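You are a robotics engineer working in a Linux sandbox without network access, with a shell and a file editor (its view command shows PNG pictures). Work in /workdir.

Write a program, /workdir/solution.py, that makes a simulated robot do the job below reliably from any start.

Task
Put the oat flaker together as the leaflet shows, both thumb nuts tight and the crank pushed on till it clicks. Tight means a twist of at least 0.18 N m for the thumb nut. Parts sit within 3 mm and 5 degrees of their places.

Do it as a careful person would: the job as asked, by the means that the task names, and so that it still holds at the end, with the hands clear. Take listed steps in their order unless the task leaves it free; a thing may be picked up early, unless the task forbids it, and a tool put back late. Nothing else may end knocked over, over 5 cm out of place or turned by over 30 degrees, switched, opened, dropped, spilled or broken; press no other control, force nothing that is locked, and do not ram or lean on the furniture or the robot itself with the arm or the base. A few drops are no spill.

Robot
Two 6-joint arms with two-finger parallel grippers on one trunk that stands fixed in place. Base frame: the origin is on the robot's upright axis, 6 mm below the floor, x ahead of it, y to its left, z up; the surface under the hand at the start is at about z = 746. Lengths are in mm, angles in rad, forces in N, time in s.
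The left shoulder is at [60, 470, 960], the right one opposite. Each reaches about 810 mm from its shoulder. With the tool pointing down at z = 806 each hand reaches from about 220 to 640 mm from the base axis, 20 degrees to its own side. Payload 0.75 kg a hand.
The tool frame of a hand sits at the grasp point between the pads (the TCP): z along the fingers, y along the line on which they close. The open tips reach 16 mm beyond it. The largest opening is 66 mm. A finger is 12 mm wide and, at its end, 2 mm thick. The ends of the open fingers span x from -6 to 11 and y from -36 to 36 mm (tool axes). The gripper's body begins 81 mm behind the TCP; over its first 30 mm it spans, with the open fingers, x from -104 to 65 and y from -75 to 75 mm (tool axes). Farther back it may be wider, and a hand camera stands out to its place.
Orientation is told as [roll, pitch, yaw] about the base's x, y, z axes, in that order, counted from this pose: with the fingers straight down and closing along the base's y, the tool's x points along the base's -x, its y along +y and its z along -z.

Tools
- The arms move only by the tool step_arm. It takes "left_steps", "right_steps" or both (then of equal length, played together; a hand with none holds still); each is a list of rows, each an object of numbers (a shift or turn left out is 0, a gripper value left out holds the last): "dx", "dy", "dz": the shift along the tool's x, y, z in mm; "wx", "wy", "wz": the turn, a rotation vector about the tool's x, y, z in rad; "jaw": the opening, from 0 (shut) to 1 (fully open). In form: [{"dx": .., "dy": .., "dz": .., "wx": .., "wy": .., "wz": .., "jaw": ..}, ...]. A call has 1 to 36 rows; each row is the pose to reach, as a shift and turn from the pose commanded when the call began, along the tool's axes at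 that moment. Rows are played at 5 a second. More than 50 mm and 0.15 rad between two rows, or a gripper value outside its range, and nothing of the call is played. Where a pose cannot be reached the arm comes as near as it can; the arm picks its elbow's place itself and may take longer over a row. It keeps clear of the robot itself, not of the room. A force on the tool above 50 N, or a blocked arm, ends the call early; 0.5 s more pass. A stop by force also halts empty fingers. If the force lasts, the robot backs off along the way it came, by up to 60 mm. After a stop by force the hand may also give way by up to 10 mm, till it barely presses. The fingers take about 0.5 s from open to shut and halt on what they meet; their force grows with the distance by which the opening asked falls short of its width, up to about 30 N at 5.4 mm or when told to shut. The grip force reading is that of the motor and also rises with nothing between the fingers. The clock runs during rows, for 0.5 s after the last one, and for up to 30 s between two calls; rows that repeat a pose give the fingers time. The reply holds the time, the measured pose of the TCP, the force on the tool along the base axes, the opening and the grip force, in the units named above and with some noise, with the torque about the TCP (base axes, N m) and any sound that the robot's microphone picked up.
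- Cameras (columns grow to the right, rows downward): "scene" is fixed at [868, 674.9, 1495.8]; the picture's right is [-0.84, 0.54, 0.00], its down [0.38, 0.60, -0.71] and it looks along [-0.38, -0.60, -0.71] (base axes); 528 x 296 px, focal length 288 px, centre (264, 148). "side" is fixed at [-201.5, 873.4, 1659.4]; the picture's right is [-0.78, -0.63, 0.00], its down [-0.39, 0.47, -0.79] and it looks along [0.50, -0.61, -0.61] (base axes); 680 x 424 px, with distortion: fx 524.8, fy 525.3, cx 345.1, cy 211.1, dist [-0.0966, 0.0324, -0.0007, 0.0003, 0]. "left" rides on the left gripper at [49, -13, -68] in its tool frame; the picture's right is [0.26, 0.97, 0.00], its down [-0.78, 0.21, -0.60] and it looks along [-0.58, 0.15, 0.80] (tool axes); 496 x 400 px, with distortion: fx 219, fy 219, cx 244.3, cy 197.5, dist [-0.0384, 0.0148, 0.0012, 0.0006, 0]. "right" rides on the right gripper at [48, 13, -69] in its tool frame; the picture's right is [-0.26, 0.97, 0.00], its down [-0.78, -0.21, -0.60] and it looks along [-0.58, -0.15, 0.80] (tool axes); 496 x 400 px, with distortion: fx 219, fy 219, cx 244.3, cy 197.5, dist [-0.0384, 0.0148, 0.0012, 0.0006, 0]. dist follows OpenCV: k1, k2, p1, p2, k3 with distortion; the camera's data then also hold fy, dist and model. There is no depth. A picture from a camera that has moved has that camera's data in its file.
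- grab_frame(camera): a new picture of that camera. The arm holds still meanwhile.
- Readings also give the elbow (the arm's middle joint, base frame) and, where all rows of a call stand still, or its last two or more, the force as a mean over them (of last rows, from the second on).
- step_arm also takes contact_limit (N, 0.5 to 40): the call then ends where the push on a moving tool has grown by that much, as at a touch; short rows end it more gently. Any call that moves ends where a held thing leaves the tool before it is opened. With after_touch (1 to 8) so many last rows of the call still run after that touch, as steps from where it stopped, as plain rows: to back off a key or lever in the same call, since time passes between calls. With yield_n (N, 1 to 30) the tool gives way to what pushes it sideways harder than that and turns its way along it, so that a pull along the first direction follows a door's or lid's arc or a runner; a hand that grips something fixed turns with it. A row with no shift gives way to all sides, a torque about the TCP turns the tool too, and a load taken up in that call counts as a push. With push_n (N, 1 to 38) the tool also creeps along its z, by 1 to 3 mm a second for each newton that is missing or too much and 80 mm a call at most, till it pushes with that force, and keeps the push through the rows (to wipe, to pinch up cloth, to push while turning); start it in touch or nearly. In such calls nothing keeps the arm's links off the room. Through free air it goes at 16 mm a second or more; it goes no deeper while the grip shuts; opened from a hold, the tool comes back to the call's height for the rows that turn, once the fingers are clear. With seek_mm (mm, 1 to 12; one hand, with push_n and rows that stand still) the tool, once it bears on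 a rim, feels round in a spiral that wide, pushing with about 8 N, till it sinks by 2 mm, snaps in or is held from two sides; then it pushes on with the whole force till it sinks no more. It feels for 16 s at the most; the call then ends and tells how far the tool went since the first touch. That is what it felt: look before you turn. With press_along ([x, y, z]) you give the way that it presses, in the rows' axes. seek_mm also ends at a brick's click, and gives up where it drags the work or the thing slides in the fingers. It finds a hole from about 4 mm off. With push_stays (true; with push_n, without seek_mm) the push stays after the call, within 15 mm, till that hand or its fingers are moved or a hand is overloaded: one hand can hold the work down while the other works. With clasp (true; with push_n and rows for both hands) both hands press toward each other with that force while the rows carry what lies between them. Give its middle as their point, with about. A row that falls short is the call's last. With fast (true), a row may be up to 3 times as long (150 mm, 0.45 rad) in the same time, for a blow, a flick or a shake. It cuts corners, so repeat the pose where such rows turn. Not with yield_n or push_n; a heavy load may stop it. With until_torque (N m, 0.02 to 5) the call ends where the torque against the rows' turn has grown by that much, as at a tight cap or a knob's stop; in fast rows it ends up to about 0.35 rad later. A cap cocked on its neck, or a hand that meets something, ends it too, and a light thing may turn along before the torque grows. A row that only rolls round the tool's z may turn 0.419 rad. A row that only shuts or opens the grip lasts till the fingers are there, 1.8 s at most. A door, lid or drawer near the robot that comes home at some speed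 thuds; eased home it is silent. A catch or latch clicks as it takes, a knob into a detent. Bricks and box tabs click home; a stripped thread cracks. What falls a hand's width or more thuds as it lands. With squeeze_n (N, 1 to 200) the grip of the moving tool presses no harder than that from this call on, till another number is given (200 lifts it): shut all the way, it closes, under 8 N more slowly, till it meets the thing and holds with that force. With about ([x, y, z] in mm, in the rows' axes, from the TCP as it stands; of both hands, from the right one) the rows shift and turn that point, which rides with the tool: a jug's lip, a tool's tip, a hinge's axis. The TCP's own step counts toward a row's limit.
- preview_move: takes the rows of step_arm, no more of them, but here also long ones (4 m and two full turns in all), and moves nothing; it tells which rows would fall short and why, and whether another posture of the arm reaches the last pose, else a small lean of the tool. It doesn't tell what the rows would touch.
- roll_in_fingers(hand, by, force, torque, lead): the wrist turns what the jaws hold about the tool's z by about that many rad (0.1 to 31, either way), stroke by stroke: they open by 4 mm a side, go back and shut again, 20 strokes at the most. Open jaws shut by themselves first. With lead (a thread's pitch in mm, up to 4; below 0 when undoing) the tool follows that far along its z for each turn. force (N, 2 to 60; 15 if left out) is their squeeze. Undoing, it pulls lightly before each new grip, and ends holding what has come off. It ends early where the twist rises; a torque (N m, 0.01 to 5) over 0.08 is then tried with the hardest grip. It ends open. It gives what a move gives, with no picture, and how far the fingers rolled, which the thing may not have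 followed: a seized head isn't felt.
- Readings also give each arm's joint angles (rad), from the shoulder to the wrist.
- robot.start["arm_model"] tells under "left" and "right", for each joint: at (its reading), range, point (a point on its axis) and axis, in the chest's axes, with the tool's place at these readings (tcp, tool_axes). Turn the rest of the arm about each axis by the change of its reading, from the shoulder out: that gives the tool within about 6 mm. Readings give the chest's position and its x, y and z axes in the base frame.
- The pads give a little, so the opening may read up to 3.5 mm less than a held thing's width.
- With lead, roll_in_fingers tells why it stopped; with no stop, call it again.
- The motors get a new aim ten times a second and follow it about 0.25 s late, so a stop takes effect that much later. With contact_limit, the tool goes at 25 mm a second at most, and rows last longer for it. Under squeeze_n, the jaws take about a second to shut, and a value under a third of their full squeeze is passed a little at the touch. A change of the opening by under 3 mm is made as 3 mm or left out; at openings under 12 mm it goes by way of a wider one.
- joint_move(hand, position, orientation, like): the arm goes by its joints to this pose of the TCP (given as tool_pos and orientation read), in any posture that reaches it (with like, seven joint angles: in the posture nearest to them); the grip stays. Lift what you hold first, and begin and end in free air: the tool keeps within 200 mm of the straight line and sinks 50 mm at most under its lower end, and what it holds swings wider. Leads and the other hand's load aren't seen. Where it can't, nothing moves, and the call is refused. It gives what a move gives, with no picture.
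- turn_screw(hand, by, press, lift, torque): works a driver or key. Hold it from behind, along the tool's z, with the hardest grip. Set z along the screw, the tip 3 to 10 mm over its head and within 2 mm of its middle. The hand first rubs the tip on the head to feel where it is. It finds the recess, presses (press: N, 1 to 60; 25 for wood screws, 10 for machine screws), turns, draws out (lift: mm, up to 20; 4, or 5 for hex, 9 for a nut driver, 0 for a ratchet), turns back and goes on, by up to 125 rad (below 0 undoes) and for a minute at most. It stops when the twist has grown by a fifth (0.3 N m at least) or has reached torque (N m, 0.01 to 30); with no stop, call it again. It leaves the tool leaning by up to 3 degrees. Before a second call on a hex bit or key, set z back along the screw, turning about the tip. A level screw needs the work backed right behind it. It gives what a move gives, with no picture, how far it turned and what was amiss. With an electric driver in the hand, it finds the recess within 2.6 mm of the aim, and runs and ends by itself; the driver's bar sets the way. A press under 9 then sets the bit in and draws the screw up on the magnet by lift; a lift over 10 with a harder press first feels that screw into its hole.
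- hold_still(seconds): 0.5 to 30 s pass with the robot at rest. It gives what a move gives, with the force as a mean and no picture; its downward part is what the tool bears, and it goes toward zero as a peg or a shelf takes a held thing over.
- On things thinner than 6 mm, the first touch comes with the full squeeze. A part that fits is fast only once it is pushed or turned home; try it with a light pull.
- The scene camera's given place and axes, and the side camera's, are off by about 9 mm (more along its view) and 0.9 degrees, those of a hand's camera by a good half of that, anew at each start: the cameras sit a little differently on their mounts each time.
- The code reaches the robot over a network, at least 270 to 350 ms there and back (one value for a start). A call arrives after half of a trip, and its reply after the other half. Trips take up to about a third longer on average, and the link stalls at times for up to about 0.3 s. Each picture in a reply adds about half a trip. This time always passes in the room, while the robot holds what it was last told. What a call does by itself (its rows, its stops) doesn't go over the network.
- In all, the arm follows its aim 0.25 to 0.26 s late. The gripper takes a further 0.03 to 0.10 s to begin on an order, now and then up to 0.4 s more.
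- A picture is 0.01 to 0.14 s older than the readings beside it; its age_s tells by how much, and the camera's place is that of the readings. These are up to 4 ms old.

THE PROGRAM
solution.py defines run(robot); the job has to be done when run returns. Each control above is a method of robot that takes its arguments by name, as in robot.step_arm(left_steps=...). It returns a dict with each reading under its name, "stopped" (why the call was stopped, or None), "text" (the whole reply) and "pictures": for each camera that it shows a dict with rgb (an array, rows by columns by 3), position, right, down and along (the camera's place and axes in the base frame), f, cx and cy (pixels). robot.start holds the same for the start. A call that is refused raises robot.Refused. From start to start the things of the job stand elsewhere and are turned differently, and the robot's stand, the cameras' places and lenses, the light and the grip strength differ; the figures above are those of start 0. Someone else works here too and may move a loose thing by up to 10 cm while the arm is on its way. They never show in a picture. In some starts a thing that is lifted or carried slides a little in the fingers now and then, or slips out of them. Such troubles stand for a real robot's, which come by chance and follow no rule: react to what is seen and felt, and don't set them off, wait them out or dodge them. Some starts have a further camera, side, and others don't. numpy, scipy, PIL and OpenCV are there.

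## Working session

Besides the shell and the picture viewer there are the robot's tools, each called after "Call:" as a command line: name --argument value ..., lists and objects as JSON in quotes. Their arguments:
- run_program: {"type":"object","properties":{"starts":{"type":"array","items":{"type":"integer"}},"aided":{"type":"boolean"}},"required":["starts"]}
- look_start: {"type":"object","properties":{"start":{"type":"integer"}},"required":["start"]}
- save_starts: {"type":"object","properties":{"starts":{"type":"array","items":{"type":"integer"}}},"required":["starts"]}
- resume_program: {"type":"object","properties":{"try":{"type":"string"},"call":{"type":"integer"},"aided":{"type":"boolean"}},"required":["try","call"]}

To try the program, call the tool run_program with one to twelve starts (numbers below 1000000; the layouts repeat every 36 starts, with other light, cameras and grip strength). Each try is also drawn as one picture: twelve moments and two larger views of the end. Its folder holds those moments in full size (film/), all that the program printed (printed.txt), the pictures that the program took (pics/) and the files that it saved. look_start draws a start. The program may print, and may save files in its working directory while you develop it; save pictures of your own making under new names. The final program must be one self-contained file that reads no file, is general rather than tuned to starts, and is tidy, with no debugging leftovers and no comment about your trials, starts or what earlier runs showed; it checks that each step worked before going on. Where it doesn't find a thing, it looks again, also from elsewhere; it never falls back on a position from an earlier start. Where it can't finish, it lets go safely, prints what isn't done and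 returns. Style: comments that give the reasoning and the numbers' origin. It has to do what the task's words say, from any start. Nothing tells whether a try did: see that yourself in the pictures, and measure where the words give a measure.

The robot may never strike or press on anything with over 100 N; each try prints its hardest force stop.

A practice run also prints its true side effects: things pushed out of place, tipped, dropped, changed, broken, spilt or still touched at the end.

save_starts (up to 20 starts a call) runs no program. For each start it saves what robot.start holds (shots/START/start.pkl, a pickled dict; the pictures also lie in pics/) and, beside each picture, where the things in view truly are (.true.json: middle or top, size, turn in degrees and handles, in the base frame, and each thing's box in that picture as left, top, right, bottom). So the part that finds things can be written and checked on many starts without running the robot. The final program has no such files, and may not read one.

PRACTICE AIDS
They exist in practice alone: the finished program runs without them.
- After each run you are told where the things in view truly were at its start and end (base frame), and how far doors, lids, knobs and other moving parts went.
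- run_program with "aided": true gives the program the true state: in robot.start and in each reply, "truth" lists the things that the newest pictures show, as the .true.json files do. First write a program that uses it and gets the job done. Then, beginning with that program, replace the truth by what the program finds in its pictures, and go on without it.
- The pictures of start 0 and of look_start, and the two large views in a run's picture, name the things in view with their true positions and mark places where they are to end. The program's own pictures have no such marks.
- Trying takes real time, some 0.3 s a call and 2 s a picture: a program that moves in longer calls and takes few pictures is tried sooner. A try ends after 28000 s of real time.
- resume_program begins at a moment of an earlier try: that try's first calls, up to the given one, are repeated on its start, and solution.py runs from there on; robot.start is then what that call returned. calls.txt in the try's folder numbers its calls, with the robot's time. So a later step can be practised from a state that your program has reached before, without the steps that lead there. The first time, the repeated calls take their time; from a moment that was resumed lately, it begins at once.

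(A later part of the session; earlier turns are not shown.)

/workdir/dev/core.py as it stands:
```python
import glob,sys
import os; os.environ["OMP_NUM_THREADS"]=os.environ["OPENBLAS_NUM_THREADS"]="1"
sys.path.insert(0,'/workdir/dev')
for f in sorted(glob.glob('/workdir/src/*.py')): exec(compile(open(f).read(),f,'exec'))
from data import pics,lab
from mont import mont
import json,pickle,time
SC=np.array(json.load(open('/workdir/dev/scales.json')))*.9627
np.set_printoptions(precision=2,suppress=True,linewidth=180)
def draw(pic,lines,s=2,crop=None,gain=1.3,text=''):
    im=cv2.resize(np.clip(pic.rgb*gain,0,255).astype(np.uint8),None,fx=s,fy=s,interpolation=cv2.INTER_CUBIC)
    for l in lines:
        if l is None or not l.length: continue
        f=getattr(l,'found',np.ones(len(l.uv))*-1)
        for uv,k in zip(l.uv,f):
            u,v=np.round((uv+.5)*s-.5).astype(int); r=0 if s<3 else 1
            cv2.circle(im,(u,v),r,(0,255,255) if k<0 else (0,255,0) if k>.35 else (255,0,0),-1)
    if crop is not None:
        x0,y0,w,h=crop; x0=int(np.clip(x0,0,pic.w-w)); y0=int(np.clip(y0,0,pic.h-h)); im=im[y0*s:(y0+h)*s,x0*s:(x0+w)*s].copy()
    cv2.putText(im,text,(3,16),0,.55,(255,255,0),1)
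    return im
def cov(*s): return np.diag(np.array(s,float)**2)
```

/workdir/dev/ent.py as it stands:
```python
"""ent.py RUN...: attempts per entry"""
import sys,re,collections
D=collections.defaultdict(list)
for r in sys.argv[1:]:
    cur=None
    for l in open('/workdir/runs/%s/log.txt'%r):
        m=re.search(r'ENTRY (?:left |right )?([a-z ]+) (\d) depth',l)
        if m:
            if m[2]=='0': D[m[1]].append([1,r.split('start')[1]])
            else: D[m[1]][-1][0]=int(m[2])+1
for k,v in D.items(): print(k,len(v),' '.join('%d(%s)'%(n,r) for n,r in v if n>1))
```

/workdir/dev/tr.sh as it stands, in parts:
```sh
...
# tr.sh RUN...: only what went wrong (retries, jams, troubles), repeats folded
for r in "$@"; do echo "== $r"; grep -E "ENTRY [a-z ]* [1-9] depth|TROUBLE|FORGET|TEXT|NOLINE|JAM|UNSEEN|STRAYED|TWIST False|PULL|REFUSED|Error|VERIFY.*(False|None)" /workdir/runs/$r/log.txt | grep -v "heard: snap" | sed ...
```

```bash
cd /workdir; f(){ awk -v a=$2 -v b=$3 '$1>=a && $1<=b' runs/$1/log.txt | grep -vE "$4" | sed -E 's/^ *([0-9]+) +[0-9.]+ +/\1 /; s/ +/ /g; s/\[ /[/g' | cut -c1-${5:-140}; }; f 045_start38 60 88 "match (base|left|right|side|plate|block|clamp|nut|brush|long|short|hopper|lid|crank)|PIC|sighting" 135 | tail -52
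```

```text
60 grip left 22.0 -> 22.0
61 move left v6 to [324.5 16. 843. ] err [1.5 0. 1.2] [0. -0.1 -0.1] w 22.0 F [-0.5, 0.1, -5.3]
62 TRUTH flake cup [306.0, -14.0, 765.0] yaw -129.00 tilt 0 [740.0, 789.0]
62 match cup share 0.91 len 450 seen 0.79 sur 0.7 [-2.13 0.96 -0.27] [-0.03 -0.04 -0.02]
62 CHECKPOINT attempt cup cpu 38
62 TAKE cup right cost 0.0 tilt 0 w 52.4 spot None
63 move left v42 to [340.1 376.5 1071. ] err [0.1 0.5 1. ] [0. -0.2 0.1] w 22.0 F [7.1, -3.3, 3.3]
64 move right v42 to [310.2 -9.6 848.7] err [-1.9 1.5 0.6] [0. -0.1 0.1] w 66.0 F [0.5, 0.7, 3.6]
65 TRUTH flake cup [306.0, -14.0, 765.0] yaw -129.00 tilt 0 [740.0, 789.0]
65 match cup share 0.79 len 647 seen 1.00 sur 0.9 [-1.2 -0.12 0.54] [-0.38 0.84 -0.23]
66 move right v6 to [311.4 -11.2 815.4] err [-0.7 -0.4 -0.2] [-0.1 -0.1 0.4] w 66.0 F [-4.1, -5.4, 2.7]
67 TRUTH flake cup [306.0, -14.0, 765.0] yaw -129.00 tilt 0 [740.0, 789.0]
67 match cup share 0.77 len 807 seen 1.00 sur 1.4 [0.24 -0.29 -0.29] [-0.2 -0.09 0.29]
68 move right v6 to [311.3 -10.8 793.7] err [-0.5 0.1 0.3] [0.1 0.1 0.1] w 66.0 F [0.1, 0.3, 3.6]
69 grip right 0.0 -> 50.6
69 TWINS cup 0 [575, 147] [1.04 1. ]
70 move right v7 to [311.8 -10.8 837.4] err [0.3 0.5 -0.4] [0. -0.1 0. ] w 50.6 F [-0.7, 1.9, -6.5]
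71 TRUTH flake cup [306.0, -13.0, 809.0] yaw -129.00 tilt 0 [784.0, 834.0]
71 match cup* share 0.70 len 927 seen 0.95 sur 0.9 [0.59 0.58 -0.16] [0.61 -0.81 -0.17]
71 load [2.04 -0.4 52.3 ] doubt [0.28 0.23 0.42 0.24 0.18 2.35]
72 move right v28 to [436.9 -135.7 826.4] err [-0.3 0.5 0. ] [0.1 0. 0. ] w 50.6 F [0.2, 0.8, 3.2]
73 move left v42 to [406.6 -32.6 855.6] err [-0.2 -0.6 -0.1] [-0.1 0. -0.2] w 65.7 F [1.5, -1.0, 4.0]
74 move right v6 to [436.5 -136.5 821. ] err [-0.7 -0.3 -0.4] [0. 0.1 0. ] w 50.6 F [-1.1, 0.6, 2.7]
75 TRUTH flake cup [430.0, -134.0, 793.0] yaw 102.00 tilt 0 [768.0, 818.0]
75 match cup* share 0.76 len 945 seen 0.96 sur 1.5 [-0.21 0.86 0.15] [0.9 0.22 0.44]
76 TRUTH flake cup [430.0, -134.0, 793.0] yaw 102.00 tilt 0 [768.0, 818.0]
76 match cup* share 0.68 len 387 seen 0.89 sur 1.5 [-0.43 0.3 0.29] [-0.08 0.09 0.01]
76 load [2.96 -0.19 51.98] doubt [0.25 0.17 0.36 0.17 0.14 2.38]
77 move right v6 to [437.9 -137.7 818.7] err [1. -1.2 0.1] [0. 0.1 -0.1] w 50.6 F [-8.2, -8.3, 1.2]
78 move right v6 to [437. -136.8 818.7] err [0.1 -0.3 0.1] [0. 0.1 -0.1] w 50.6 F [-2.6, -3.4, 1.5]
79 move right v2 to [436.9 -136.6 810.4] err [0. -0.1 0.9] [0.2 -0.2 -0.1] w 50.6 F [1.8, -0.5, 3.5]
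80 move right v2 to [437.4 -136.1 810.4] err [0.5 0.4 2.6] [0.2 -0.2 -0.1] w 50.6 F [-7.1, -7.3, 4.4]
80 ENTRY cup 0 depth 4.1/4.1/4.1 of 6.8 aside 0.9
81 move left v42 to [339.7 375.1 1070.1] err [-0.3 -0.9 0.1] [-0. 0. 0.1] w 65.7 F [6.6, -3.5, 2.9]
81 SEAT cup height 0.4
82 grip right 66.0 -> 65.5
83 move right v6 to [435.8 -136.1 864.3] err [-0. -0. 0.1] [-0.1 -0. 0.4] w 65.6 F [3.7, 3.3, -5.6]
84 TRUTH flake cup [434.0, -130.0, 841.0] yaw 101.00 tilt 6 [812.0, 870.0]
84 match cup share 0.33 len 575 seen 0.93 sur 1.5 [0.89 -2.12 -0.76] [-2.35 0.15 0.55]
84 VERIFY cup None up -0.0 aside 0.3 angle 0.0
84 match cup share 0.33 len 577 seen 0.93 sur 1.6 [0.21 -2.51 -1.01] [-2.17 0.43 0.21]
84 VERIFY cup None up 0.4 aside 0.7 angle 0.3
85 TEXT step_arm heard: thud
85 move right v42 to [338.3 -376.6 1070.3] err [-1.7 -0.6 0.3] [0.2 0.1 -0.1] w 65.6 F [7.3, 3.9, 3.7]
86 move left v42 to [408.8 -30.8 843.6] err [1.8 1.3 0.6] [-0.1 -0. 0.3] w 65.7 F [1.4, -0.1, 4.3]
87 TRUTH flake cup [347.0, -260.0, 765.0] yaw 78.00 tilt 180 [740.0, 789.0]
87 match cup share 0.28 len 290 seen 0.68 sur 3.0 [4.69 2.06 -4.95] [2.19 -0.92 -0.01]
87 VERIFY cup False up -0.1 aside 0.3 angle 0.0
87 match cup share 0.28 len 287 seen 0.67 sur 2.8 [4.29 1.34 -5.35] [2.33 -1.07 0.13]
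87 VERIFY cup False up 0.3 aside 0.7 angle 0.3
88 move left v42 to [339.6 375.8 1071.3] err [-0.4 -0.2 1.3] [-0.2 -0.2 0.1] w 65.7 F [7.6, -2.7, 3.4]
```

```bash
cd /workdir; f(){ awk -v a=$2 -v b=$3 '$1>=a && $1<=b' runs/$1/log.txt | grep -vE "$4" | sed -E 's/^ *([0-9]+) +[0-9.]+ +/\1 /; s/ +/ /g; s/\[ /[/g' | cut -c1-${5:-140}; }; f 045_start50 338 352 "match |PIC|sighting" 200 | tail -24
```

```text
338 move right v6 to [379.8 -175.3 921.9] err [0.3 -1.4 0.4] [-0. 0.3 -0.2] w 32.2 F [-0.4, -0.7, -5.4]
339 TRUTH bearing clamp [403.0, -67.0, 852.0] yaw -91.00 tilt 0 [845.0, 859.0]
339 TRUTH bearing clamp [401.0, -171.0, 852.0] yaw 89.00 tilt 0 [845.0, 859.0]
339 VERIFY right clamp True up -0.4 aside 0.8 angle 0.1
339 CHECKPOINT attempt plate cpu 89
339 TAKE plate left cost 4.0 tilt 37 w 9.9 spot None
340 move right v42 to [339.3 -375.1 1070.1] err [-0.7 0.9 0.1] [0.1 -0.1 0.3] w 32.2 F [-0.1, 0.9, -3.1]
341 move left v42 to [267.9 100.7 799.9] err [-2. -0.4 -2.3] [0.1 0.2 0. ] w 40.0 F [-1.3, 3.7, 3.7]
342 TRUTH top plate [250.0, 131.0, 742.0] yaw -92.00 tilt 0 [735.0, 748.0]
343 move left v6 to [270.6 109.7 773.4] err [0.5 -1. 1.3] [0.2 -0. 0.2] w 40.0 F [0.8, -2.6, 3.6]
344 TRUTH top plate [250.0, 131.0, 742.0] yaw -92.00 tilt 0 [735.0, 748.0]
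345 move left v6 to [270.4 116.1 755.1] err [0.2 -1.6 3.9] [0.2 -0.1 0.1] w 40.0 F [1.8, -7.5, 8.0]
346 move left v6 to [270.5 116.2 755.1] err [0.3 -1.5 3.9] [-0.1 -0.1 0.1] w 40.0 F [2.2, -11.6, 10.2]
347 move left v6 to [270.5 116.3 755.1] err [0.3 -1.4 3.9] [-0.3 -0.2 -0.1] w 40.3 F [1.8, -10.5, 12.1]
348 TEXT step_arm stopped in row 1 (left hand): the force on the tool passed its limit at 50 N (the readings are from after the stop); the commanded pose is now the measured one
348 TROUBLE the left arm stopped: stopped in row 1 (left hand): the force on the tool passed its limit at 50 N (the readings are from after the stop); the commanded pose is now the measured one
349 grip left 21.5 -> 21.4
350 move left v6 to [269.6 103.3 803.9] err [0.1 1.7 -3. ] [0.5 0.4 -0.3] w 21.4 F [0.3, 1.2, -5.1]
350 CHECKPOINT attempt plate cpu 92
350 TAKE plate left cost 5.0 tilt 30 w 9.9 spot None
351 move left v42 to [269.2 105.7 802.7] err [-0.6 0.9 -2.8] [0.3 0.5 -0.5] w 40.3 F [5.6, -11.7, -4.8]
352 TRUTH top plate [252.0, 130.0, 742.0] yaw -91.00 tilt 0 [735.0, 748.0]
```

```bash
cd /workdir; grep -E "^ *(75|84) .*PIC" runs/045_start38/log.txt; grep -E "^ *(344|352|354) .*PIC" runs/045_start50/log.txt; a=$(grep -E "^ *(75|84) .*PIC" runs/045_start38/log.txt | awk '{printf "%s,",$4}' | sed 's/,$//'); b=$(grep -E "^ *(342|344) .*PIC" runs/045_start50/log.txt | awk '{printf "%s,",$4}' | sed 's/,$//'); RAW=1 python dev/sh.py 045_start38 $a 1 2; cp dev/m.png dev/m1.png; python dev/sh.py 045_start50 $b 1 2; python -c "
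import cv2,numpy as np
cv2.imwrite('dev/m.png',np.vstack([cv2.imread('dev/m1.png'),cv2.imread('dev/m.png')]))"; awk '$1>=353 && $1<=360' runs/045_start50/log.txt | grep -E "move|grip" | sed -E 's/^ *([0-9]+) +[0-9.]+ +/\1 /; s/ +/ /g; s/\[ /[/g'
```

```text
  75  192.2 PIC 29 right
  84  210.1 PIC 31 right
 344  851.2 PIC 96 left
 352  867.1 PIC 97 left
 354  870.2 PIC 98 left
353 move left v6 to [270.5 113.1 774. ] err [-0.4 0. 0.1] [0.1 -0. 0. ] w 40.3 F [-0.1, -2.4, 3.6]
355 move left v6 to [271.1 118.2 754.2] err [0.1 -0.4 1.6] [0.1 0. 0.1] w 40.3 F [-0.5, -0.7, 4.9]
356 grip left 0.0 -> 11.2
357 move left v7 to [271.2 120.6 795.7] err [-0.6 1. -2.9] [0.1 0.1 -0.2] w 11.2 F [4.0, -7.4, -5.9]
359 move left v28 to [380. -113.4 910.8] err [-0.3 1.1 -3.3] [0. 0.2 0.1] w 11.2 F [13.0, -20.9, 0.1]
```

View /workdir/dev/m.png

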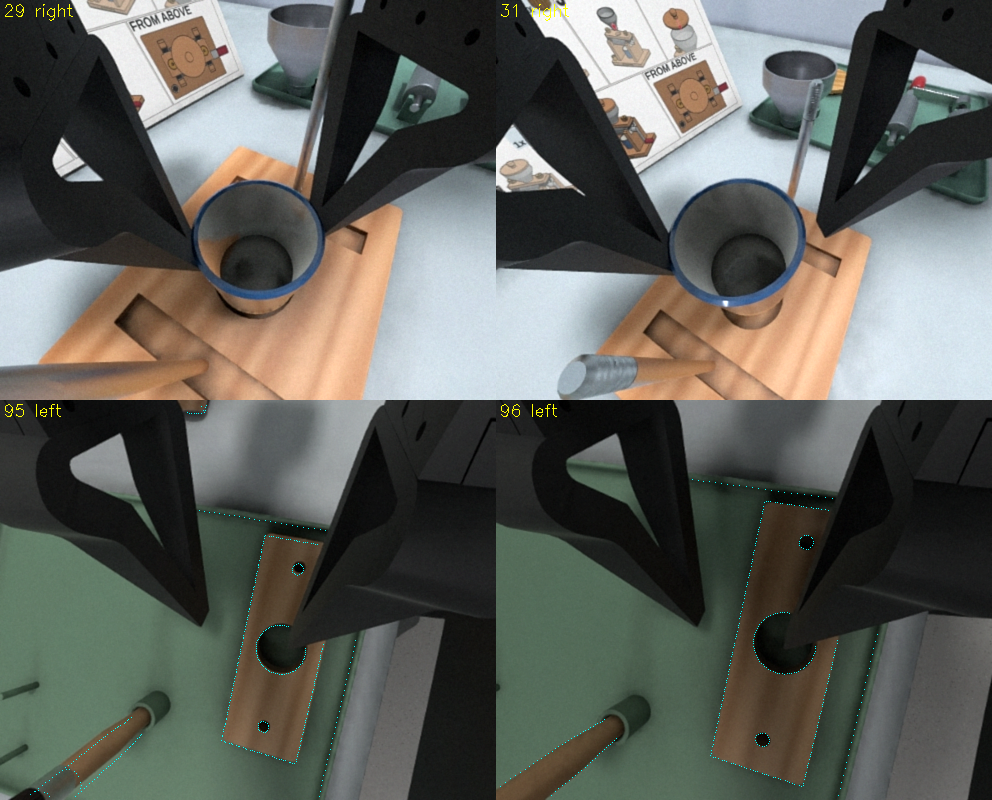

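```bash
cd /workdir; grep -E "PRESS|BRACE|snap|SEAT crank" runs/045_start36/log.txt | cut -c1-110; grep -E "peck|JAM|   at|SEAT right clamp" runs/045_start39/log.txt | awk '$1>405 && $1<440' | cut -c1-90; for d in runs/045_start*; do grep PRESS $d/log.txt | tail -1 | awk '{printf "%s:%s ",$4,$5}'; done; echo; python dev/ent.py $(cd runs; ls -d 045_start*) 2>&1 | tail -16 | cut -c1-220; grep -h "CHECKPOINT end" runs/045_start*/log.txt | awk '{printf "%s ",$NF}'
```

```text
 719 1886.0 BRACE aim -2.0 out 3.7 aside 0.7 [-0.34  3.7  -0.69]
 730 1903.8 PRESS 8 False [-0.58 -0.14  1.08] tips 3.8 0.6
 731 1905.6 PRESS 11 False [-0.89 -0.12  0.75] tips 3.7 0.6
 732 1907.5 PRESS 14 False [-0.57 -0.34  1.05] tips 3.7 0.6
 733 1909.2 PRESS 17 False [-0.71  0.02  1.14] tips 3.9 0.6
 734 1910.8 PRESS 20 False [-0.46  0.09  0.69] tips 4.0 0.7
 735 1912.5 TEXT step_arm heard: snap | stopped in row 4 (right hand): the arm was blocked; the commanded pose
 735 1912.5 PRESS 23 True [-0.32  1.33  1.1 ] tips 4.0 0.7
 741 1925.9 SEAT crank height -0.4
 408  994.3 JAM right clamp 10.09 3.00
 411  999.4    peck 0 [ 1.02 -0.24  9.81]
 413 1003.9    peck 0.60 [1.76 0.04 9.88]
 415 1008.4    peck -0.60 [1.73 0.3  9.65]
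 417 1012.7    peck 1.40 [1.51 0.24 9.55]
 419 1017.1    peck -1.40 [ 1.3  -0.44  9.51]
 420 1019.7    at [-0.07 -0.52  6.14]
 421 1021.5 SEAT right clamp height 4.5
23:True 8:True 14:True 14:True 14:True 14:True 14:True 14:True 14:True 11:True 14:True 11:True 
cup 13 
side 48 
block 24 
short roller 24 
long roller 24 
clamp 24 
plate 12 
nut 24 
hopper 12 
lid 12 
crank 12 
brush 12 
98 198 129 170 121 148 122 117 116 145 117 144 
```

```bash
cd /workdir; ls; wc -l src/*.py; cat dev/mk.sh; cat dev/ed.py
```

```text
__pycache__
dev
pics
runs
shots
solution.py
src
start0
   107 src/a_head.py
   152 src/b_shape.py
   232 src/c_picture.py
    75 src/d_links.py
   189 src/e_parts.py
   182 src/f_belief.py
   171 src/g_search.py
   121 src/h_room.py
   301 src/i_arm.py
   356 src/j_scout.py
   215 src/k_plan.py
    70 src/l_steps.py
   308 src/m_fit.py
   121 src/n_nut.py
   108 src/o_crank.py
   132 src/z_run.py
  2840 total
#!/bin/bash
# usage: mk.sh [extra.py ...]  -> solution.py with dev hooks
cd /workdir; cat src/*.py dev/hooks.py "$@" > solution.py; python -m py_compile solution.py
def sub(f,a,b,n=1):
    f='/workdir/src/'+f.removesuffix('.py')+'.py' if '/' not in f else f
    s=open(f).read(); assert s.count(a)>=1,(f,a); open(f,'w').write(s.replace(a,b,n))
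def between(f,a,b,new):
    """replace from the start of a up to the start of b (None: the end)"""
    f='/workdir/src/'+f.removesuffix('.py')+'.py' if '/' not in f else f
    s=open(f).read(); i=s.index(a); j=len(s) if b is None else s.index(b,i); open(f,'w').write(s[:i]+new+s[j:])
```

```bash
cd /workdir; cat src/m_fit.py
```

```text
# ---------------------------------------------------------------- handling the parts

class Guide:
    """The straight way of a held part into its seat.  Heights count from the seat, along that way.

    The arm is soft, so a part that bears on something just stays behind its aim, at about 0.7 N a mm.
    """

    def __init__(self, fitter, arm, step, seat):
        self.fitter, self.scout, self.arm, self.step, self.body = fitter, fitter.scout, arm, step, arm.load
        self.seat = shifted(inv(self.scout.base.T) @ seat, -step.drop * step.way)
        self.rims = [rim * arm.belief.size for rim in step.rims]
        self.aside = 0 * X  # how far the way was felt to lie from where it was seen

    def tool(self, height, aside=0 * X, turn=0.0):
        offset = np.r_[height * self.step.way + self.aside + aside, turn * self.step.way]
        return self.scout.base.T @ nudge(self.seat, offset) @ inv(self.body.T)

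    @property
    def place(self):
        return gap(inv(self.scout.base.T) @ self.arm.belief.where(self.body), self.seat)[:3]

    @property
    def reached(self):
        return self.place @ self.step.way

    @property
    def stiff(self):
        """The direction across the way in which the arm is stiffest: toward its shoulder, or up."""
        way, out = self.step.way, (self.arm.tool[:3, 3] - SHOULDER[self.arm.hand]) @ self.scout.base.T[:3, :3]
        return unit(np.cross(way, np.cross(Z, out)))

    def push(self, height):
        self.arm.belief.jolt(self.scout.flaker, (.7, .7, .1, .001, .001, .007))
        self.arm.slide(self.tool(height), 2 if abs(self.reached - height) < 15 else 4, free=False, rest=1)

    def stir(self, reach, force):
        """Rubs the part lightly over what it bears on, till it sinks.

        The arm is too soft round its waist to drag a part that way against friction.  So the part
        is shaken the stiff way, and while it slides it also drifts across, to one side and the other.
        """
        arm, way, stall, stiff, base = self.arm, self.step.way, self.reached, self.stiff, self.scout.base.T[:3, :3]
        for rows in np.arange(1, 81).reshape(-1, 8):
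            drifts = np.interp(rows, (0, 16, 48, 80), (0, .45, -.9, .9))[:, None] * np.cross(way, stiff)
            path = arm.path_through([
                self.tool(stall, reach * (drift + math.sin(i * math.pi / 4) * stiff), .006 * reach * math.sin(i / 2))
                for i, drift in zip(rows, drifts)])
            if path is None:
                return
            arm.send([aim + arm.lead(-force * base @ way) for aim in arm.aims_for(path)[0]])
            LOG('   at', self.place)
            if self.reached < stall - 1.5:
                self.aside = self.place - self.reached * way
                return

    def lift(self, height):
        """Goes straight back from where the part is."""
        self.aside = self.place - self.reached * self.step.way
        self.push(height)
        self.aside = 0 * X

    def feel(self, rim):
        """The height of the rod's top, found by setting a nut down on it halfway between its hole and its edge."""
        self.aside = 5 * self.stiff
        self.arm.approach(self.tool(rim + 6), 1.5, across=self.step.way)
        self.push(rim - 4.5)
        felt = self.reached
        self.lift(max(rim, felt) + 7)
        LOG('FELT', '%.1f' % (felt - rim))
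        return np.clip(felt, rim - 3.5, rim + 5)

    def enter(self, seen, *observers):
        """Gets the part past a rim, whose height is seen to about 3 mm.

        For a nut's short way in that is too rough, and its head would sink nearly as far beside the rod.
        """
        depth, nut = min(10, seen - self.step.drop + 2), self.step.kind == "nut"
        for again, reach in enumerate((4, -4, 5.5, -5.5)):
            self.aside = 0 * X
            self.arm.approach(self.tool(seen + 7), 3)
            self.fitter.check_load(self.arm, *observers)
            self.scout.confirm()
            rim = self.feel(seen) if nut else seen
            self.arm.approach(self.tool(max(rim, seen) + 4), 1, across=self.step.way)
            self.push(rim - 5)
            stall = self.reached
            if stall > rim - 3 or again:
                self.stir(reach, 2.5)
            second = rim - self.reached  #DEV
            self.push(rim - depth)
            LOG('ENTRY', self.step.name, again, 'depth %.1f/%.1f/%.1f of %.1f aside %.1f' % (rim - stall, second, rim - self.reached, depth, np.linalg.norm(np.cross(self.place, self.step.way))))
            if self.reached < np.clip(stall, rim, rim + 4) - .45 * depth:
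                # a round part may have turned in the fingers and gone past its guide
                if nut or self.step.kind == "brush":
                    self.fitter.check_load(self.arm, *observers)
                    LOG('ONROD', self.place)
                if np.linalg.norm(np.cross(self.place, self.step.way)) < (4.5 if nut else 8):
                    return
            self.lift(seen + 9)
        raise Trouble(f"the {self.step.name} doesn't find its way in")

    def peck(self, reach):
        """Sets the part down anew, each time further aside, as rubbing may drag a loose guide along; says if it sank."""
        stall = self.reached
        for share in (0, .3, -.3, .7, -.7):
            self.aside = share * reach * X
            self.push(stall + 3)
            if not share:
                self.fitter.check_load(self.arm)
            self.push(stall - 6)
            LOG('   peck', share * reach, self.place)
            if self.reached < stall - 2.5:
                return True
        self.aside = 0 * X
        return False

    def lower(self, height):
        """Goes down the guide in stages, on which a part may cock or catch on a side's posts."""
        for reach in (2, -2.5, 3, -2, 0):
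            stages = np.linspace(self.reached, height, 2 + int(abs(self.reached - height) / 25))
            for stage in stages[1:]:
                if self.reached > stage + 1:
                    self.push(stage)
                if self.reached > stage + 4:
                    break
            else:
                return
            LOG('JAM', self.step.name, self.reached, stage)
            if reach and not self.peck(reach):
                self.stir(reach, 3.5)
        # from a little way up it may still settle by its own weight
        if self.reached > height + 25:
            raise Trouble(f"the {self.step.name} jams on its way down")


class Fitter:
    """Takes parts up, sets them down and fits them."""

    # how a part may have gone astray in the fingers: along the pads, round them, or any way
    SLIPS = (8, .5, 8, .01, .04, .01), (4, 2, 4, .08, .25, .08), (10, 6, 10, .25, .35, .25)

    def __init__(self, scout):
        self.scout, self.belief, self.room, self.arms = scout, scout.belief, scout.room, scout.arms
        self.taken_from = self.taken_with = None  # the part's pose and the tool's at the last grip

    def opening_for(self, tool, body, width, least, most):
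        """The opening that is halfway between a part and what stands beside it, on the way to or from `tool`."""
        way, spares = np.array([withdrawn(tool, back) for back in (0, 10, 25)]), np.arange(least, 2 * most + 3, 3)
        gaps = np.array([self.room.beside(way, width + spare, self.room.things([body]), 1).min() for spare in spares])
        free = (gaps > gaps[0] - .7) & (self.scout.straddle(tool[None], width + spares) < 3)
        return min(66, width + max(least, spares[np.argmin(np.r_[free[1:], 0])] / 2))

    def take(self, leg):
        arm, body, scout = self.arms[leg.hand], leg.body, self.scout
        wanted, views = inv(body.T) @ leg.tool, []
        self.arms[OTHER[leg.hand]].park()
        arm.opening = self.opening_for(leg.tool, body, leg.span, 7, 30)
        arm.travel(withdrawn(leg.tool, 55))
        self.belief.loosen(body, (2.5, 2.5, 1.5, .01, .01, .03))
        for back in (22, 0):
            pic = scout.glance(arm)
            scout.review(arm, pic)
            scout.confirm()
            views.append(View(self.belief, arm.hand, pic))
            arm.approach(withdrawn(body.T @ wanted, back), 2 + back / 10)
        arm.grip(0)
        width = arm.width + .45  # as the pads give
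        if scout.reconsider(body, views, body.T @ leg.grip, width):
            raise Trouble(f"the {body.kind} lies on another face than it seemed")
        # by a tray's rim, which is 6 mm thick, the fingers may have got that as well
        if not -4 < width - leg.width < (3.3 if scout.straddle(arm.tool[None], width + 6)[0] > 3 else 6.5):
            self.belief.loosen(body, (4, 4, 2, .05, .05, .1))
            raise Trouble(f"the fingers closed to {arm.width:.0f} mm on the {body.kind}")
        # the fingers square the part up to themselves, but leave it as it was within their plane
        offset = gap(inv(body.T @ wanted) @ arm.tool, np.eye(4)) * [1, 0, 1, 0, 1, 0]
        self.taken_from, self.taken_with, arm.hold = body.T, arm.tool, arm.width
        body.T, body.hand = inv(leg.grip @ nudge(np.eye(4), offset)), arm.hand
        self.belief.open(body, (1, .8, 1, .03, .03 + self.belief.doubt(body)[3:5].max(), .04))
        arm.slide(shifted(arm.tool, leg.lift), 7, free=False)
        self.check_load(arm)
        return arm

    def check_load(self, arm, *observers):
        """Measures how the part sits in the fingers, in which it may have slid."""
        body = arm.load
        self.belief.loosen(body, (1, .2, 1, .01, .03, .01))
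        seen = [self.scout.refresh(arm, self.scout.glance(arm), body, *self.SLIPS)]
        seen += [self.scout.refresh(viewer, self.scout.glance(viewer), body, *self.SLIPS * (not seen[0]))
                 for viewer in observers]
        if any(seen):
            return
        LOG('UNSEEN', body.kind, seen)
        if arm.width < .3 * arm.hold:
            arm.lose()
        if False in seen and body.kind != "brush":
            raise Trouble(f"the {body.kind} doesn't sit in the fingers as it should")

    def let_go(self, arm):
        body = arm.load
        opening = self.opening_for(arm.tool, body, arm.width + 2, 4, 14)
        self.belief.release(body, (1, 1, 2, .03, .03, .03))
        arm.grip(opening)
        arm.withdraw()

    def set_down(self, arm, spot=None):
        """Stands the part that is held on the spot or, if the grip doesn't allow that, on any free one."""
        body, planner = arm.load, Planner(self.scout, arm.load)
        T = planner.best_pose([] if spot is None else [planner.stop_at(spot, spare=4)])
        for any_face in (False, True):
            T = planner.best_pose(planner.spots(any_face)) if T is None else T
        T = self.taken_with @ body.T if T is None else T
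        self.arms[OTHER[arm.hand]].park()
        arm.travel(shifted(T, 35 * Z) @ inv(body.T))
        with contextlib.suppress(Trouble):
            self.check_load(arm)
        if arm.load:
            arm.approach(shifted(T, 5 * Z) @ inv(body.T), 2)
            arm.slide(shifted(T, -2 * Z) @ inv(body.T), 3, free=False)
            self.let_go(arm)
            flat = levelled(body.kind, body.T)
            flat[2, 3] += carry(T, body.shape.hull)[:, 2].min() - carry(flat, body.shape.hull)[:, 2].min()
            fall = np.linalg.norm(gap(flat, body.T)[3:])
            body.T = flat
            self.belief.open(body, (3 + 8 * fall, 3 + 8 * fall, 2, .02, .02, .05 + .3 * fall))
            self.scout.review(arm, self.scout.glance(arm))

    def put_by(self, arm):
        """The last resort for a part that is held: straight down onto whatever is there."""
        for _ in range(4):
            arm.slide(shifted(arm.tool, -max(0, arm.gaps([arm.joints], 100)[0]) * Z), 6, free=False)
        self.let_go(arm)

    def offer(self, guide):
        """Brings the part before its guide."""
        self.arms[OTHER[guide.arm.hand]].park()
        guide.arm.travel(guide.tool(guide.rims[0] + 12))
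        guide.step.body = guide.body

    def insert(self, guide):
        """Lines the part up with both cameras, and takes it down to its seat."""
        step, other = guide.step, self.arms[OTHER[guide.arm.hand]]
        if step.threads(self.scout, self.belief.where(guide.body)):
            step.body = guide.body
        else:
            self.offer(guide)
            self.scout.watch(other, guide.body)
            guide.enter(guide.rims[0], other)
            other.park()
        for rim in guide.rims[1:]:
            guide.lower(rim + 7)
            guide.enter(rim)
        guide.lower(step.drop)
        LOG('SEAT', step.name, 'height %.1f' % guide.reached)

    def verify(self, arm, step, height=0.0):
        """Checks that the part which was let go has come down to that height, from three sides if need be."""
        scout, body, astray, votes = self.scout, step.body, [], []
        left_at, seats = body.T, step.poses(scout, height)
        seats = sorted(seats, key=lambda T: np.linalg.norm(gap(T, left_at)[3:]))[:24 if step.kind == "crank" else 1]
        for viewer in (arm, self.arms[OTHER[arm.hand]], arm):
            if votes:
                self.arms[OTHER[viewer.hand]].park()
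                scout.watch(viewer, body)
            pic = scout.glance(viewer)
            scout.confirm()
            for T in seats + [left_at]:
                self.belief.rest_on(body, T, scout.base, (2, 2, 4, .04, .15 if step.kind == "crank" else .04, .07))
                votes.append(scout.refresh(viewer, pic, body))
                above, aside, angle = step.miss(scout, body.T)
                if votes[-1] or len(seats) < 2: LOG('VERIFY', step.name, votes[-1], 'up %.1f aside %.1f angle %.1f' % (above - height, aside, angle / DEG))  #DEV
                # a part that has missed its guide rests on a rim, at least 4 mm up or 5 degrees askew
                if votes[-1] and above < height + 3.2 and aside < 5 and angle < 4.5 * DEG:
                    return self.settle(body, seats[0] if T is left_at else T)
                astray += [body.T] * bool(votes[-1])
        if not astray and False not in votes and step.miss(scout, left_at)[0] < step.drop + 4:
            return self.settle(body, seats[0])  # it was felt to go home, and no picture says otherwise
        step.body, body.fitted = None, False
        if astray:
            self.belief.rest_on(body, astray[-1], scout.base, (2, 2, 2, .04, .04, .04))
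        else:
            scout.forget(body)
        raise Trouble(f"the {step.name} is not in its seat")

    def settle(self, body, T):
        self.belief.rest_on(body, T, self.scout.base, (.6, .6, 3, .01, .01, .01))
        body.fitted = True

    def clear(self, arm, step):
        """Gets a hand empty and away from the work, whatever has gone wrong."""
        if arm.load:
            T = self.belief.where(arm.load)
            if step.threads(self.scout, T):
                # pulled up, it might jam and take the flaker along
                step.body = arm.load
                return self.let_go(arm)
            if step.near(self.scout, T):
                out = max(0, step.mouth + 12 - step.miss(self.scout, T)[0]) * self.scout.base.T[:3, :3] @ step.way
                arm.slide(shifted(arm.tool, out), 4, free=False)
            step.body = None
            # rollers and the brush are only safe in their holders
            return self.set_down(arm, self.taken_from if step.kind in ("long roller", "short roller", "brush") else None)
        if arm.opening < max(arm.width - 2, 1):
            arm.grip(arm.width + 10)
        if arm.gaps([arm.joints])[0] < 15:
            arm.withdraw()
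```

```bash
cd /workdir; cat src/k_plan.py
```

```text
# ---------------------------------------------------------------- choosing a grip

LIFT = 45  # clears the pegs and holders on the trays
# Where a part may be pinched: the point between the pads, the line on which they close, the
# width there, and what it costs beside the best place.  The dearest are for parts that have fallen over.
PINCHES = {
    "side": [((0, 0, 76), Y, 18, 0), ((46, 0, 105), Y, 18, 6), ((46, 0, 50), Y, 18, 6), ((46, 0, 100), X, 18.2, 6)],
    "nut": [((0, 0, 12), X, 25, 0), ((0, 0, 15), X, 25, 2)],
    "block": [((0, 0, 11), Y, 18, 0), ((0, 0, 15), Y, 18, 1), ((29, 0, 14), Y, 18, 5), ((0, 0, 4.5), Y, 18, 5),
              ((0, 4.5, 9.8), Z, BLOCK_HIGH, 5)],
    "clamp": [((0, 0, 10), Y, 18, 0), ((0, 0, 13), Y, 18, 1.5), ((24, 0, 11), Y, 18, 4), ((0, 4.5, 8), Z, CLAMP_HIGH, 5)],
    "plate": [((0, y, 8.5), X, 53.8, y / 70) for y in (0, 30, 55)] + [((21.9, 0, 8.5), X, 10.8, 2.5)],
    "cup": [((0, 0, 44), X, 55, 0), ((26, 0, 44), X, 3, .8)], "brush": [((0, 0, 66), X, 15, 0)],
    "long roller": [((0, -1, 0), X, 34, 0)], "short roller": [((0, 0, 0), X, 34, 0)],
    "hopper": [((46.6, 0, 76), X, 3, 0)], "lid": [((0, 0, 31), X, 24, 0)],
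    # a little aslant and shallow, one finger passes over the crank's arm, so that the hand can lean well outward
    "crank": [((-a / 9, y, 0), rot(a * DEG * Y) @ Z, 21.6, 0) for a in (12, -12) for y in (-6, -7.5)]
    + [((0, -5.5, 0), Z, 21.6, 0), ((0, -36, -72), Z, 21.6, 3)],
}
# Parts that the hand can't turn from face to face are let go aslant and tip the rest of the way:
# by so many degrees, some less than would balance them on their edge.
TIPS = {"block": 36, "clamp": 38, "nut": 22}


def grips_for(kind, size):
    """All ways of holding a kind of part: the tool's pose in the part's frame, the width and the cost."""
    found, part = [], (SHAPES[kind], np.eye(4), size)
    for point, axis, width, cost in PINCHES[kind]:
        first = Y if axis[2] else -Z
        # the wall of a hollow can only be reached from above its rim
        wall = width < 12
        leans = np.arange(-45, 46, 7.5) if wall else np.arange(-180, 180, 7.5)
        for lean, sign in itertools.product(leans * DEG, (1, -1)):
            z = rot(lean * axis) @ first
            R = np.c_[np.cross(sign * axis, z), sign * axis, z]
            G = pose(np.multiply(point, size) - R @ PAD, R)
            shapes = Room.hand_shapes(width * size + 6)[2 * wall:]
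            if all(apart(shape, (G @ T)[None], 1, *part, 5)[0] > margin + .5 for shape, T, margin in shapes):
                # seen end on, the brush is only a ragged tuft
                end_on = kind == "brush" and abs(unit(carry(G, (48, 0, -70)) - carry(G, PAD))[2]) > .94
                found.append((G, width * size, cost + 2.5 * end_on))
    return found


def withdrawn(tools, distance):
    """Tool poses drawn back and up, in the plane between the fingers."""
    y, z = tools[..., :3, 1], tools[..., :3, 2]
    back = tools.copy()
    back[..., :3, 3] += distance * unit(Z - y[..., 2:] * y - z)
    return back


class Stop:
    """A place where a part is taken up or set down, with the cost of each grip there for each hand.

    `poses` are the part's equivalent poses, `lift` is its straight way out and `spare` how much
    wider than the part the fingers open.  Closing fingers turn a loose part square to themselves,
    so the hand may come askew by one of the `twists`.  Room is checked only for grips that a plan
    would use.  `then` is the stop at which a part that was let go here comes to rest.
    """

    def __init__(self, planner, poses, lift, spare, twists=(0 * Z,)):
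        self.planner, self.poses, self.lift, self.spare, self.then = planner, poses, lift, spare, self
        square = poses[None] @ planner.grips[:, None] @ pose(PAD)
        self.tools = np.tile(square, (1, len(twists), 1, 1))
        self.tools[..., :3, :3] = np.concatenate([rot(twist) @ square[..., :3, :3] for twist in twists], 1)
        self.tools = self.tools @ pose(-PAD)
        skews = np.repeat(np.linalg.norm(twists, axis=1), len(poses))
        self.spans = planner.widths[:, None] + 16 * skews
        down = -self.tools[..., 2, 2]
        fit = down > .25
        self.costs = np.full((2,) + down.shape, np.inf)
        self.checked = np.zeros(self.costs.shape, bool)
        for cost, hand in zip(self.costs, HANDS):
            # upright is steadiest
            cost[fit] = strain(hand, self.way(self.tools[fit]), planner.slack).max(0) + 1.5 * (1 - down[fit])
            cost += planner.tolls[:, None] / 2 + skews / (8 * DEG)
        for hand, T in planner.room.barred:
            near = np.linalg.norm(self.tools[..., :3, 3] - T[:3, 3], axis=-1) < np.linalg.norm(lift) + 30
            self.costs[HANDS.index(hand)] += 4 * near * (self.tools[..., :3, 2] @ T[:3, 2] > math.cos(12 * DEG))
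        # fingers that close across a tray's rim may lift the tray
        self.costs[:, fit] += np.interp(planner.scout.straddle(self.tools[fit], self.spans[fit] + 30), (0, 3, 12), (0, 2, 4))

    def way(self, tools):
        lifts = [np.pad(t * self.lift[:, None], ((0, 1), (3, 0))) for t in (0, .5, 1)]
        return np.array([tools + lift for lift in lifts] + [withdrawn(tools, 25), withdrawn(tools, 55)])

    def check(self, side, grip):
        """Adds the cost of tight room to that grip's best poses; says if there was any left to check."""
        costs, checked, planner = self.costs[side, grip], self.checked[side, grip], self.planner
        if checked[costs.argmin()] or costs.min() == np.inf:
            return False
        some = [i for i in np.argsort(costs) if np.isfinite(costs[i]) and not checked[i]][:6]
        tools = self.way(self.tools[grip, some]).reshape(-1, 4, 4)
        opening = min(66, self.spans[grip, some].max() + self.spare)
        any_gap = planner.room.clearance(HANDS[side], tools, opening, but=[planner.body], cap=3, alone=True)
        loose_gap = planner.room.beside(tools, opening, planner.neighbours, 12)
        any_gap, loose_gap = (g.reshape(-1, len(some)).min(0) for g in (any_gap, loose_gap))
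        tight = .25 * (3 - any_gap) ** 1.5 + 2.5 * (1 - loose_gap / 12) ** 2
        costs[some] += np.where(any_gap > -.5 - 2 * planner.slack, tight, np.inf)
        checked[some] = True
        return True


class Planner:
    """Finds the hand and grip that take a part to its seat, if need be by way of spots on the table.

    For a part that is held there is only the grip it has.  Then, and if `bold`, the limits are taken less strictly.
    """

    REGRIP = 3.0  # the cost of setting a part down and taking it anew

    def __init__(self, scout, body, bold=False):
        self.scout, self.room, self.body, self.size = scout, scout.room, body, scout.belief.size
        self.slack = bold or bool(body.hand)
        grips = [(inv(body.T), scout.belief.jaws[body.hand], 0)] if body.hand else grips_for(body.kind, self.size)
        self.grips, self.widths, self.tolls = (np.array(column) for column in zip(*grips))
        self.neighbours = [(b.shape, b.T, self.size) for b in scout.loose if b is not body]

    def stop_at(self, T, twists=(0 * Z,), lift=LIFT * Z, spare=10):
        return Stop(self, turned(T, *SYMMETRY[self.body.kind]), lift, spare, twists)

    def twists(self):
        """A light bar turns readily on the table.  If need be any part is turned, or tipped toward a shoulder."""
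        skews = (0, 8, -8, 16, -16, 24, -24) if self.slack or self.body.kind in ("block", "clamp") else (0,)
        tips = [a * unit(np.cross(self.body.T[:3, 3] - SHOULDER[hand], Z)) for hand in HANDS for a in (10, 20)]
        return [(a * Z + tip) * DEG for a in skews[:1 + 6 * SYMMETRY[self.body.kind][1]] for tip in [0] + tips * self.slack]

    def seat(self, step):
        stop = Stop(self, *step.ends(self.scout), 4)
        if step.kind == "crank":
            # the right hand pushes it by its hub, leaning away from the plate, and the left holds against that
            unfit = (self.grips[:, 2, 3] < -40) | (self.grips[:, 1, 2] < .3)
            stop.costs[HANDS.index("left")] = stop.costs[:, unfit] = np.inf
        return stop

    def spots(self, any_face):
        """Free places on the table before the base, where both arms reach, and on the trays."""
        body, scout, found = self.body, self.scout, []
        points = carry(self.room.frame, [(-140, y, 0) for y in (0, 50, -50, 100, -100)]
                       + [(x, y, 0) for x in (-120, -40, 40) for y in (240, -240)])
        points[:, 2] = scout.floor_under(points)
        for point, (rest, yaws) in itertools.product(points, square_rests(body.kind, self.size)[:None if any_face else 1]):
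            for yaw in np.arange(0, yaws[-1] + .01, 30 * DEG):
                T = level(point, yaw) @ rest
                if self.room.free(body.shape, T, [body] + scout.trays) > 12 and self.room.free(body.shape, T, [body]) > 1:
                    found.append(self.stop_at(T))
                    if any_face and body.kind in TIPS:
                        found += [self.aslant(found[-1], sign * TIPS[body.kind] * DEG) for sign in (1, -1)]
        return found

    def aslant(self, spot, angle):
        """The stop from which the part tips onto that spot."""
        T, hull = spot.poses[0], self.body.shape.hull * self.size
        U = tipped(T, carry(T, self.body.shape.middle), angle * T[:3, 0])
        stop = self.stop_at(shifted(U, (carry(T, hull)[:, 2].min() - carry(U, hull)[:, 2].min() + 2) * Z), spare=4)
        stop.then = spot
        stop.costs += 2
        return stop

    @classmethod
    def cheapest(cls, start, spots, goal):
        """The cost and the legs (from, to, hand's number, grip) of the best way, as far as costs are known."""
        holding, ways = start.costs.min(2), []
        putting, taking = (np.array([stop.costs.min(2) for stop in stops]) for stops in (spots, [s.then for s in spots]))
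        came, best = [], (np.inf, [])
        for _ in range(4 if spots else 1):
            total = holding + goal.costs.min(2)
            if total.min() < best[0]:
                grip, to, legs = np.unravel_index(total.argmin(), total.shape), goal, []
                for taken_at, put_with in zip(came[::-1], ways[::-1]):
                    legs.insert(0, (spots[taken_at[grip]].then, to, *grip))
                    to, grip = spots[taken_at[grip]], np.unravel_index(put_with[taken_at[grip]], total.shape)
                best = total.min(), [(start, to, *grip)] + legs
            if spots:
                put = (holding + putting).reshape(len(spots), -1)
                taken = taking + put.min(1)[:, None, None] + cls.REGRIP
                ways.append(put.argmin(1))
                came.append(taken.argmin(0))
                holding = taken.min(0)
        return best

    def first_leg(self, step):
        """The first move on the cheapest way of a part that lies in the room."""
        goal, spots = self.seat(step), []
        lift = goal.lift if step.near(self.scout, self.body.T) else LIFT * Z
        start = self.stop_at(self.body.T, self.twists(), 7 * Z if step.threads(self.scout, self.body.T) else lift)
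        while True:
            cost, legs = self.cheapest(start, spots, goal)
            if any(stop.check(side, grip) for *ends, side, grip in legs for stop in ends):
                continue
            if cost > self.REGRIP + .5 and not spots and (spots := self.spots(not upright(self.body.kind, self.body.T))):
                continue
            if not legs:
                return None
            _, to, side, grip = legs[0]
            best = grip, start.costs[side, grip].argmin()
            return Leg(cost, self.body, HANDS[side], start.tools[best], self.grips[grip], self.widths[grip],
                       start.spans[best], start.lift, None if to is goal else to.poses[0])

    def best_pose(self, stops):
        """The easiest pose at any of these stops for the part that is held; None if there is none."""
        side = HANDS.index(self.body.hand)
        while stops:
            stop = min(stops, key=lambda s: s.costs[side, 0].min())
            if not stop.check(side, 0):
                costs = stop.costs[side, 0]
                return stop.poses[costs.argmin()] if costs.min() < np.inf else None
        return None


# `tool` is where the hand takes the part, `span` how wide that is to the open fingers, `grip`
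# how it then holds it, and `spot` None if it goes to its seat.
Leg = collections.namedtuple("Leg", "cost body hand tool grip width span lift spot")
```

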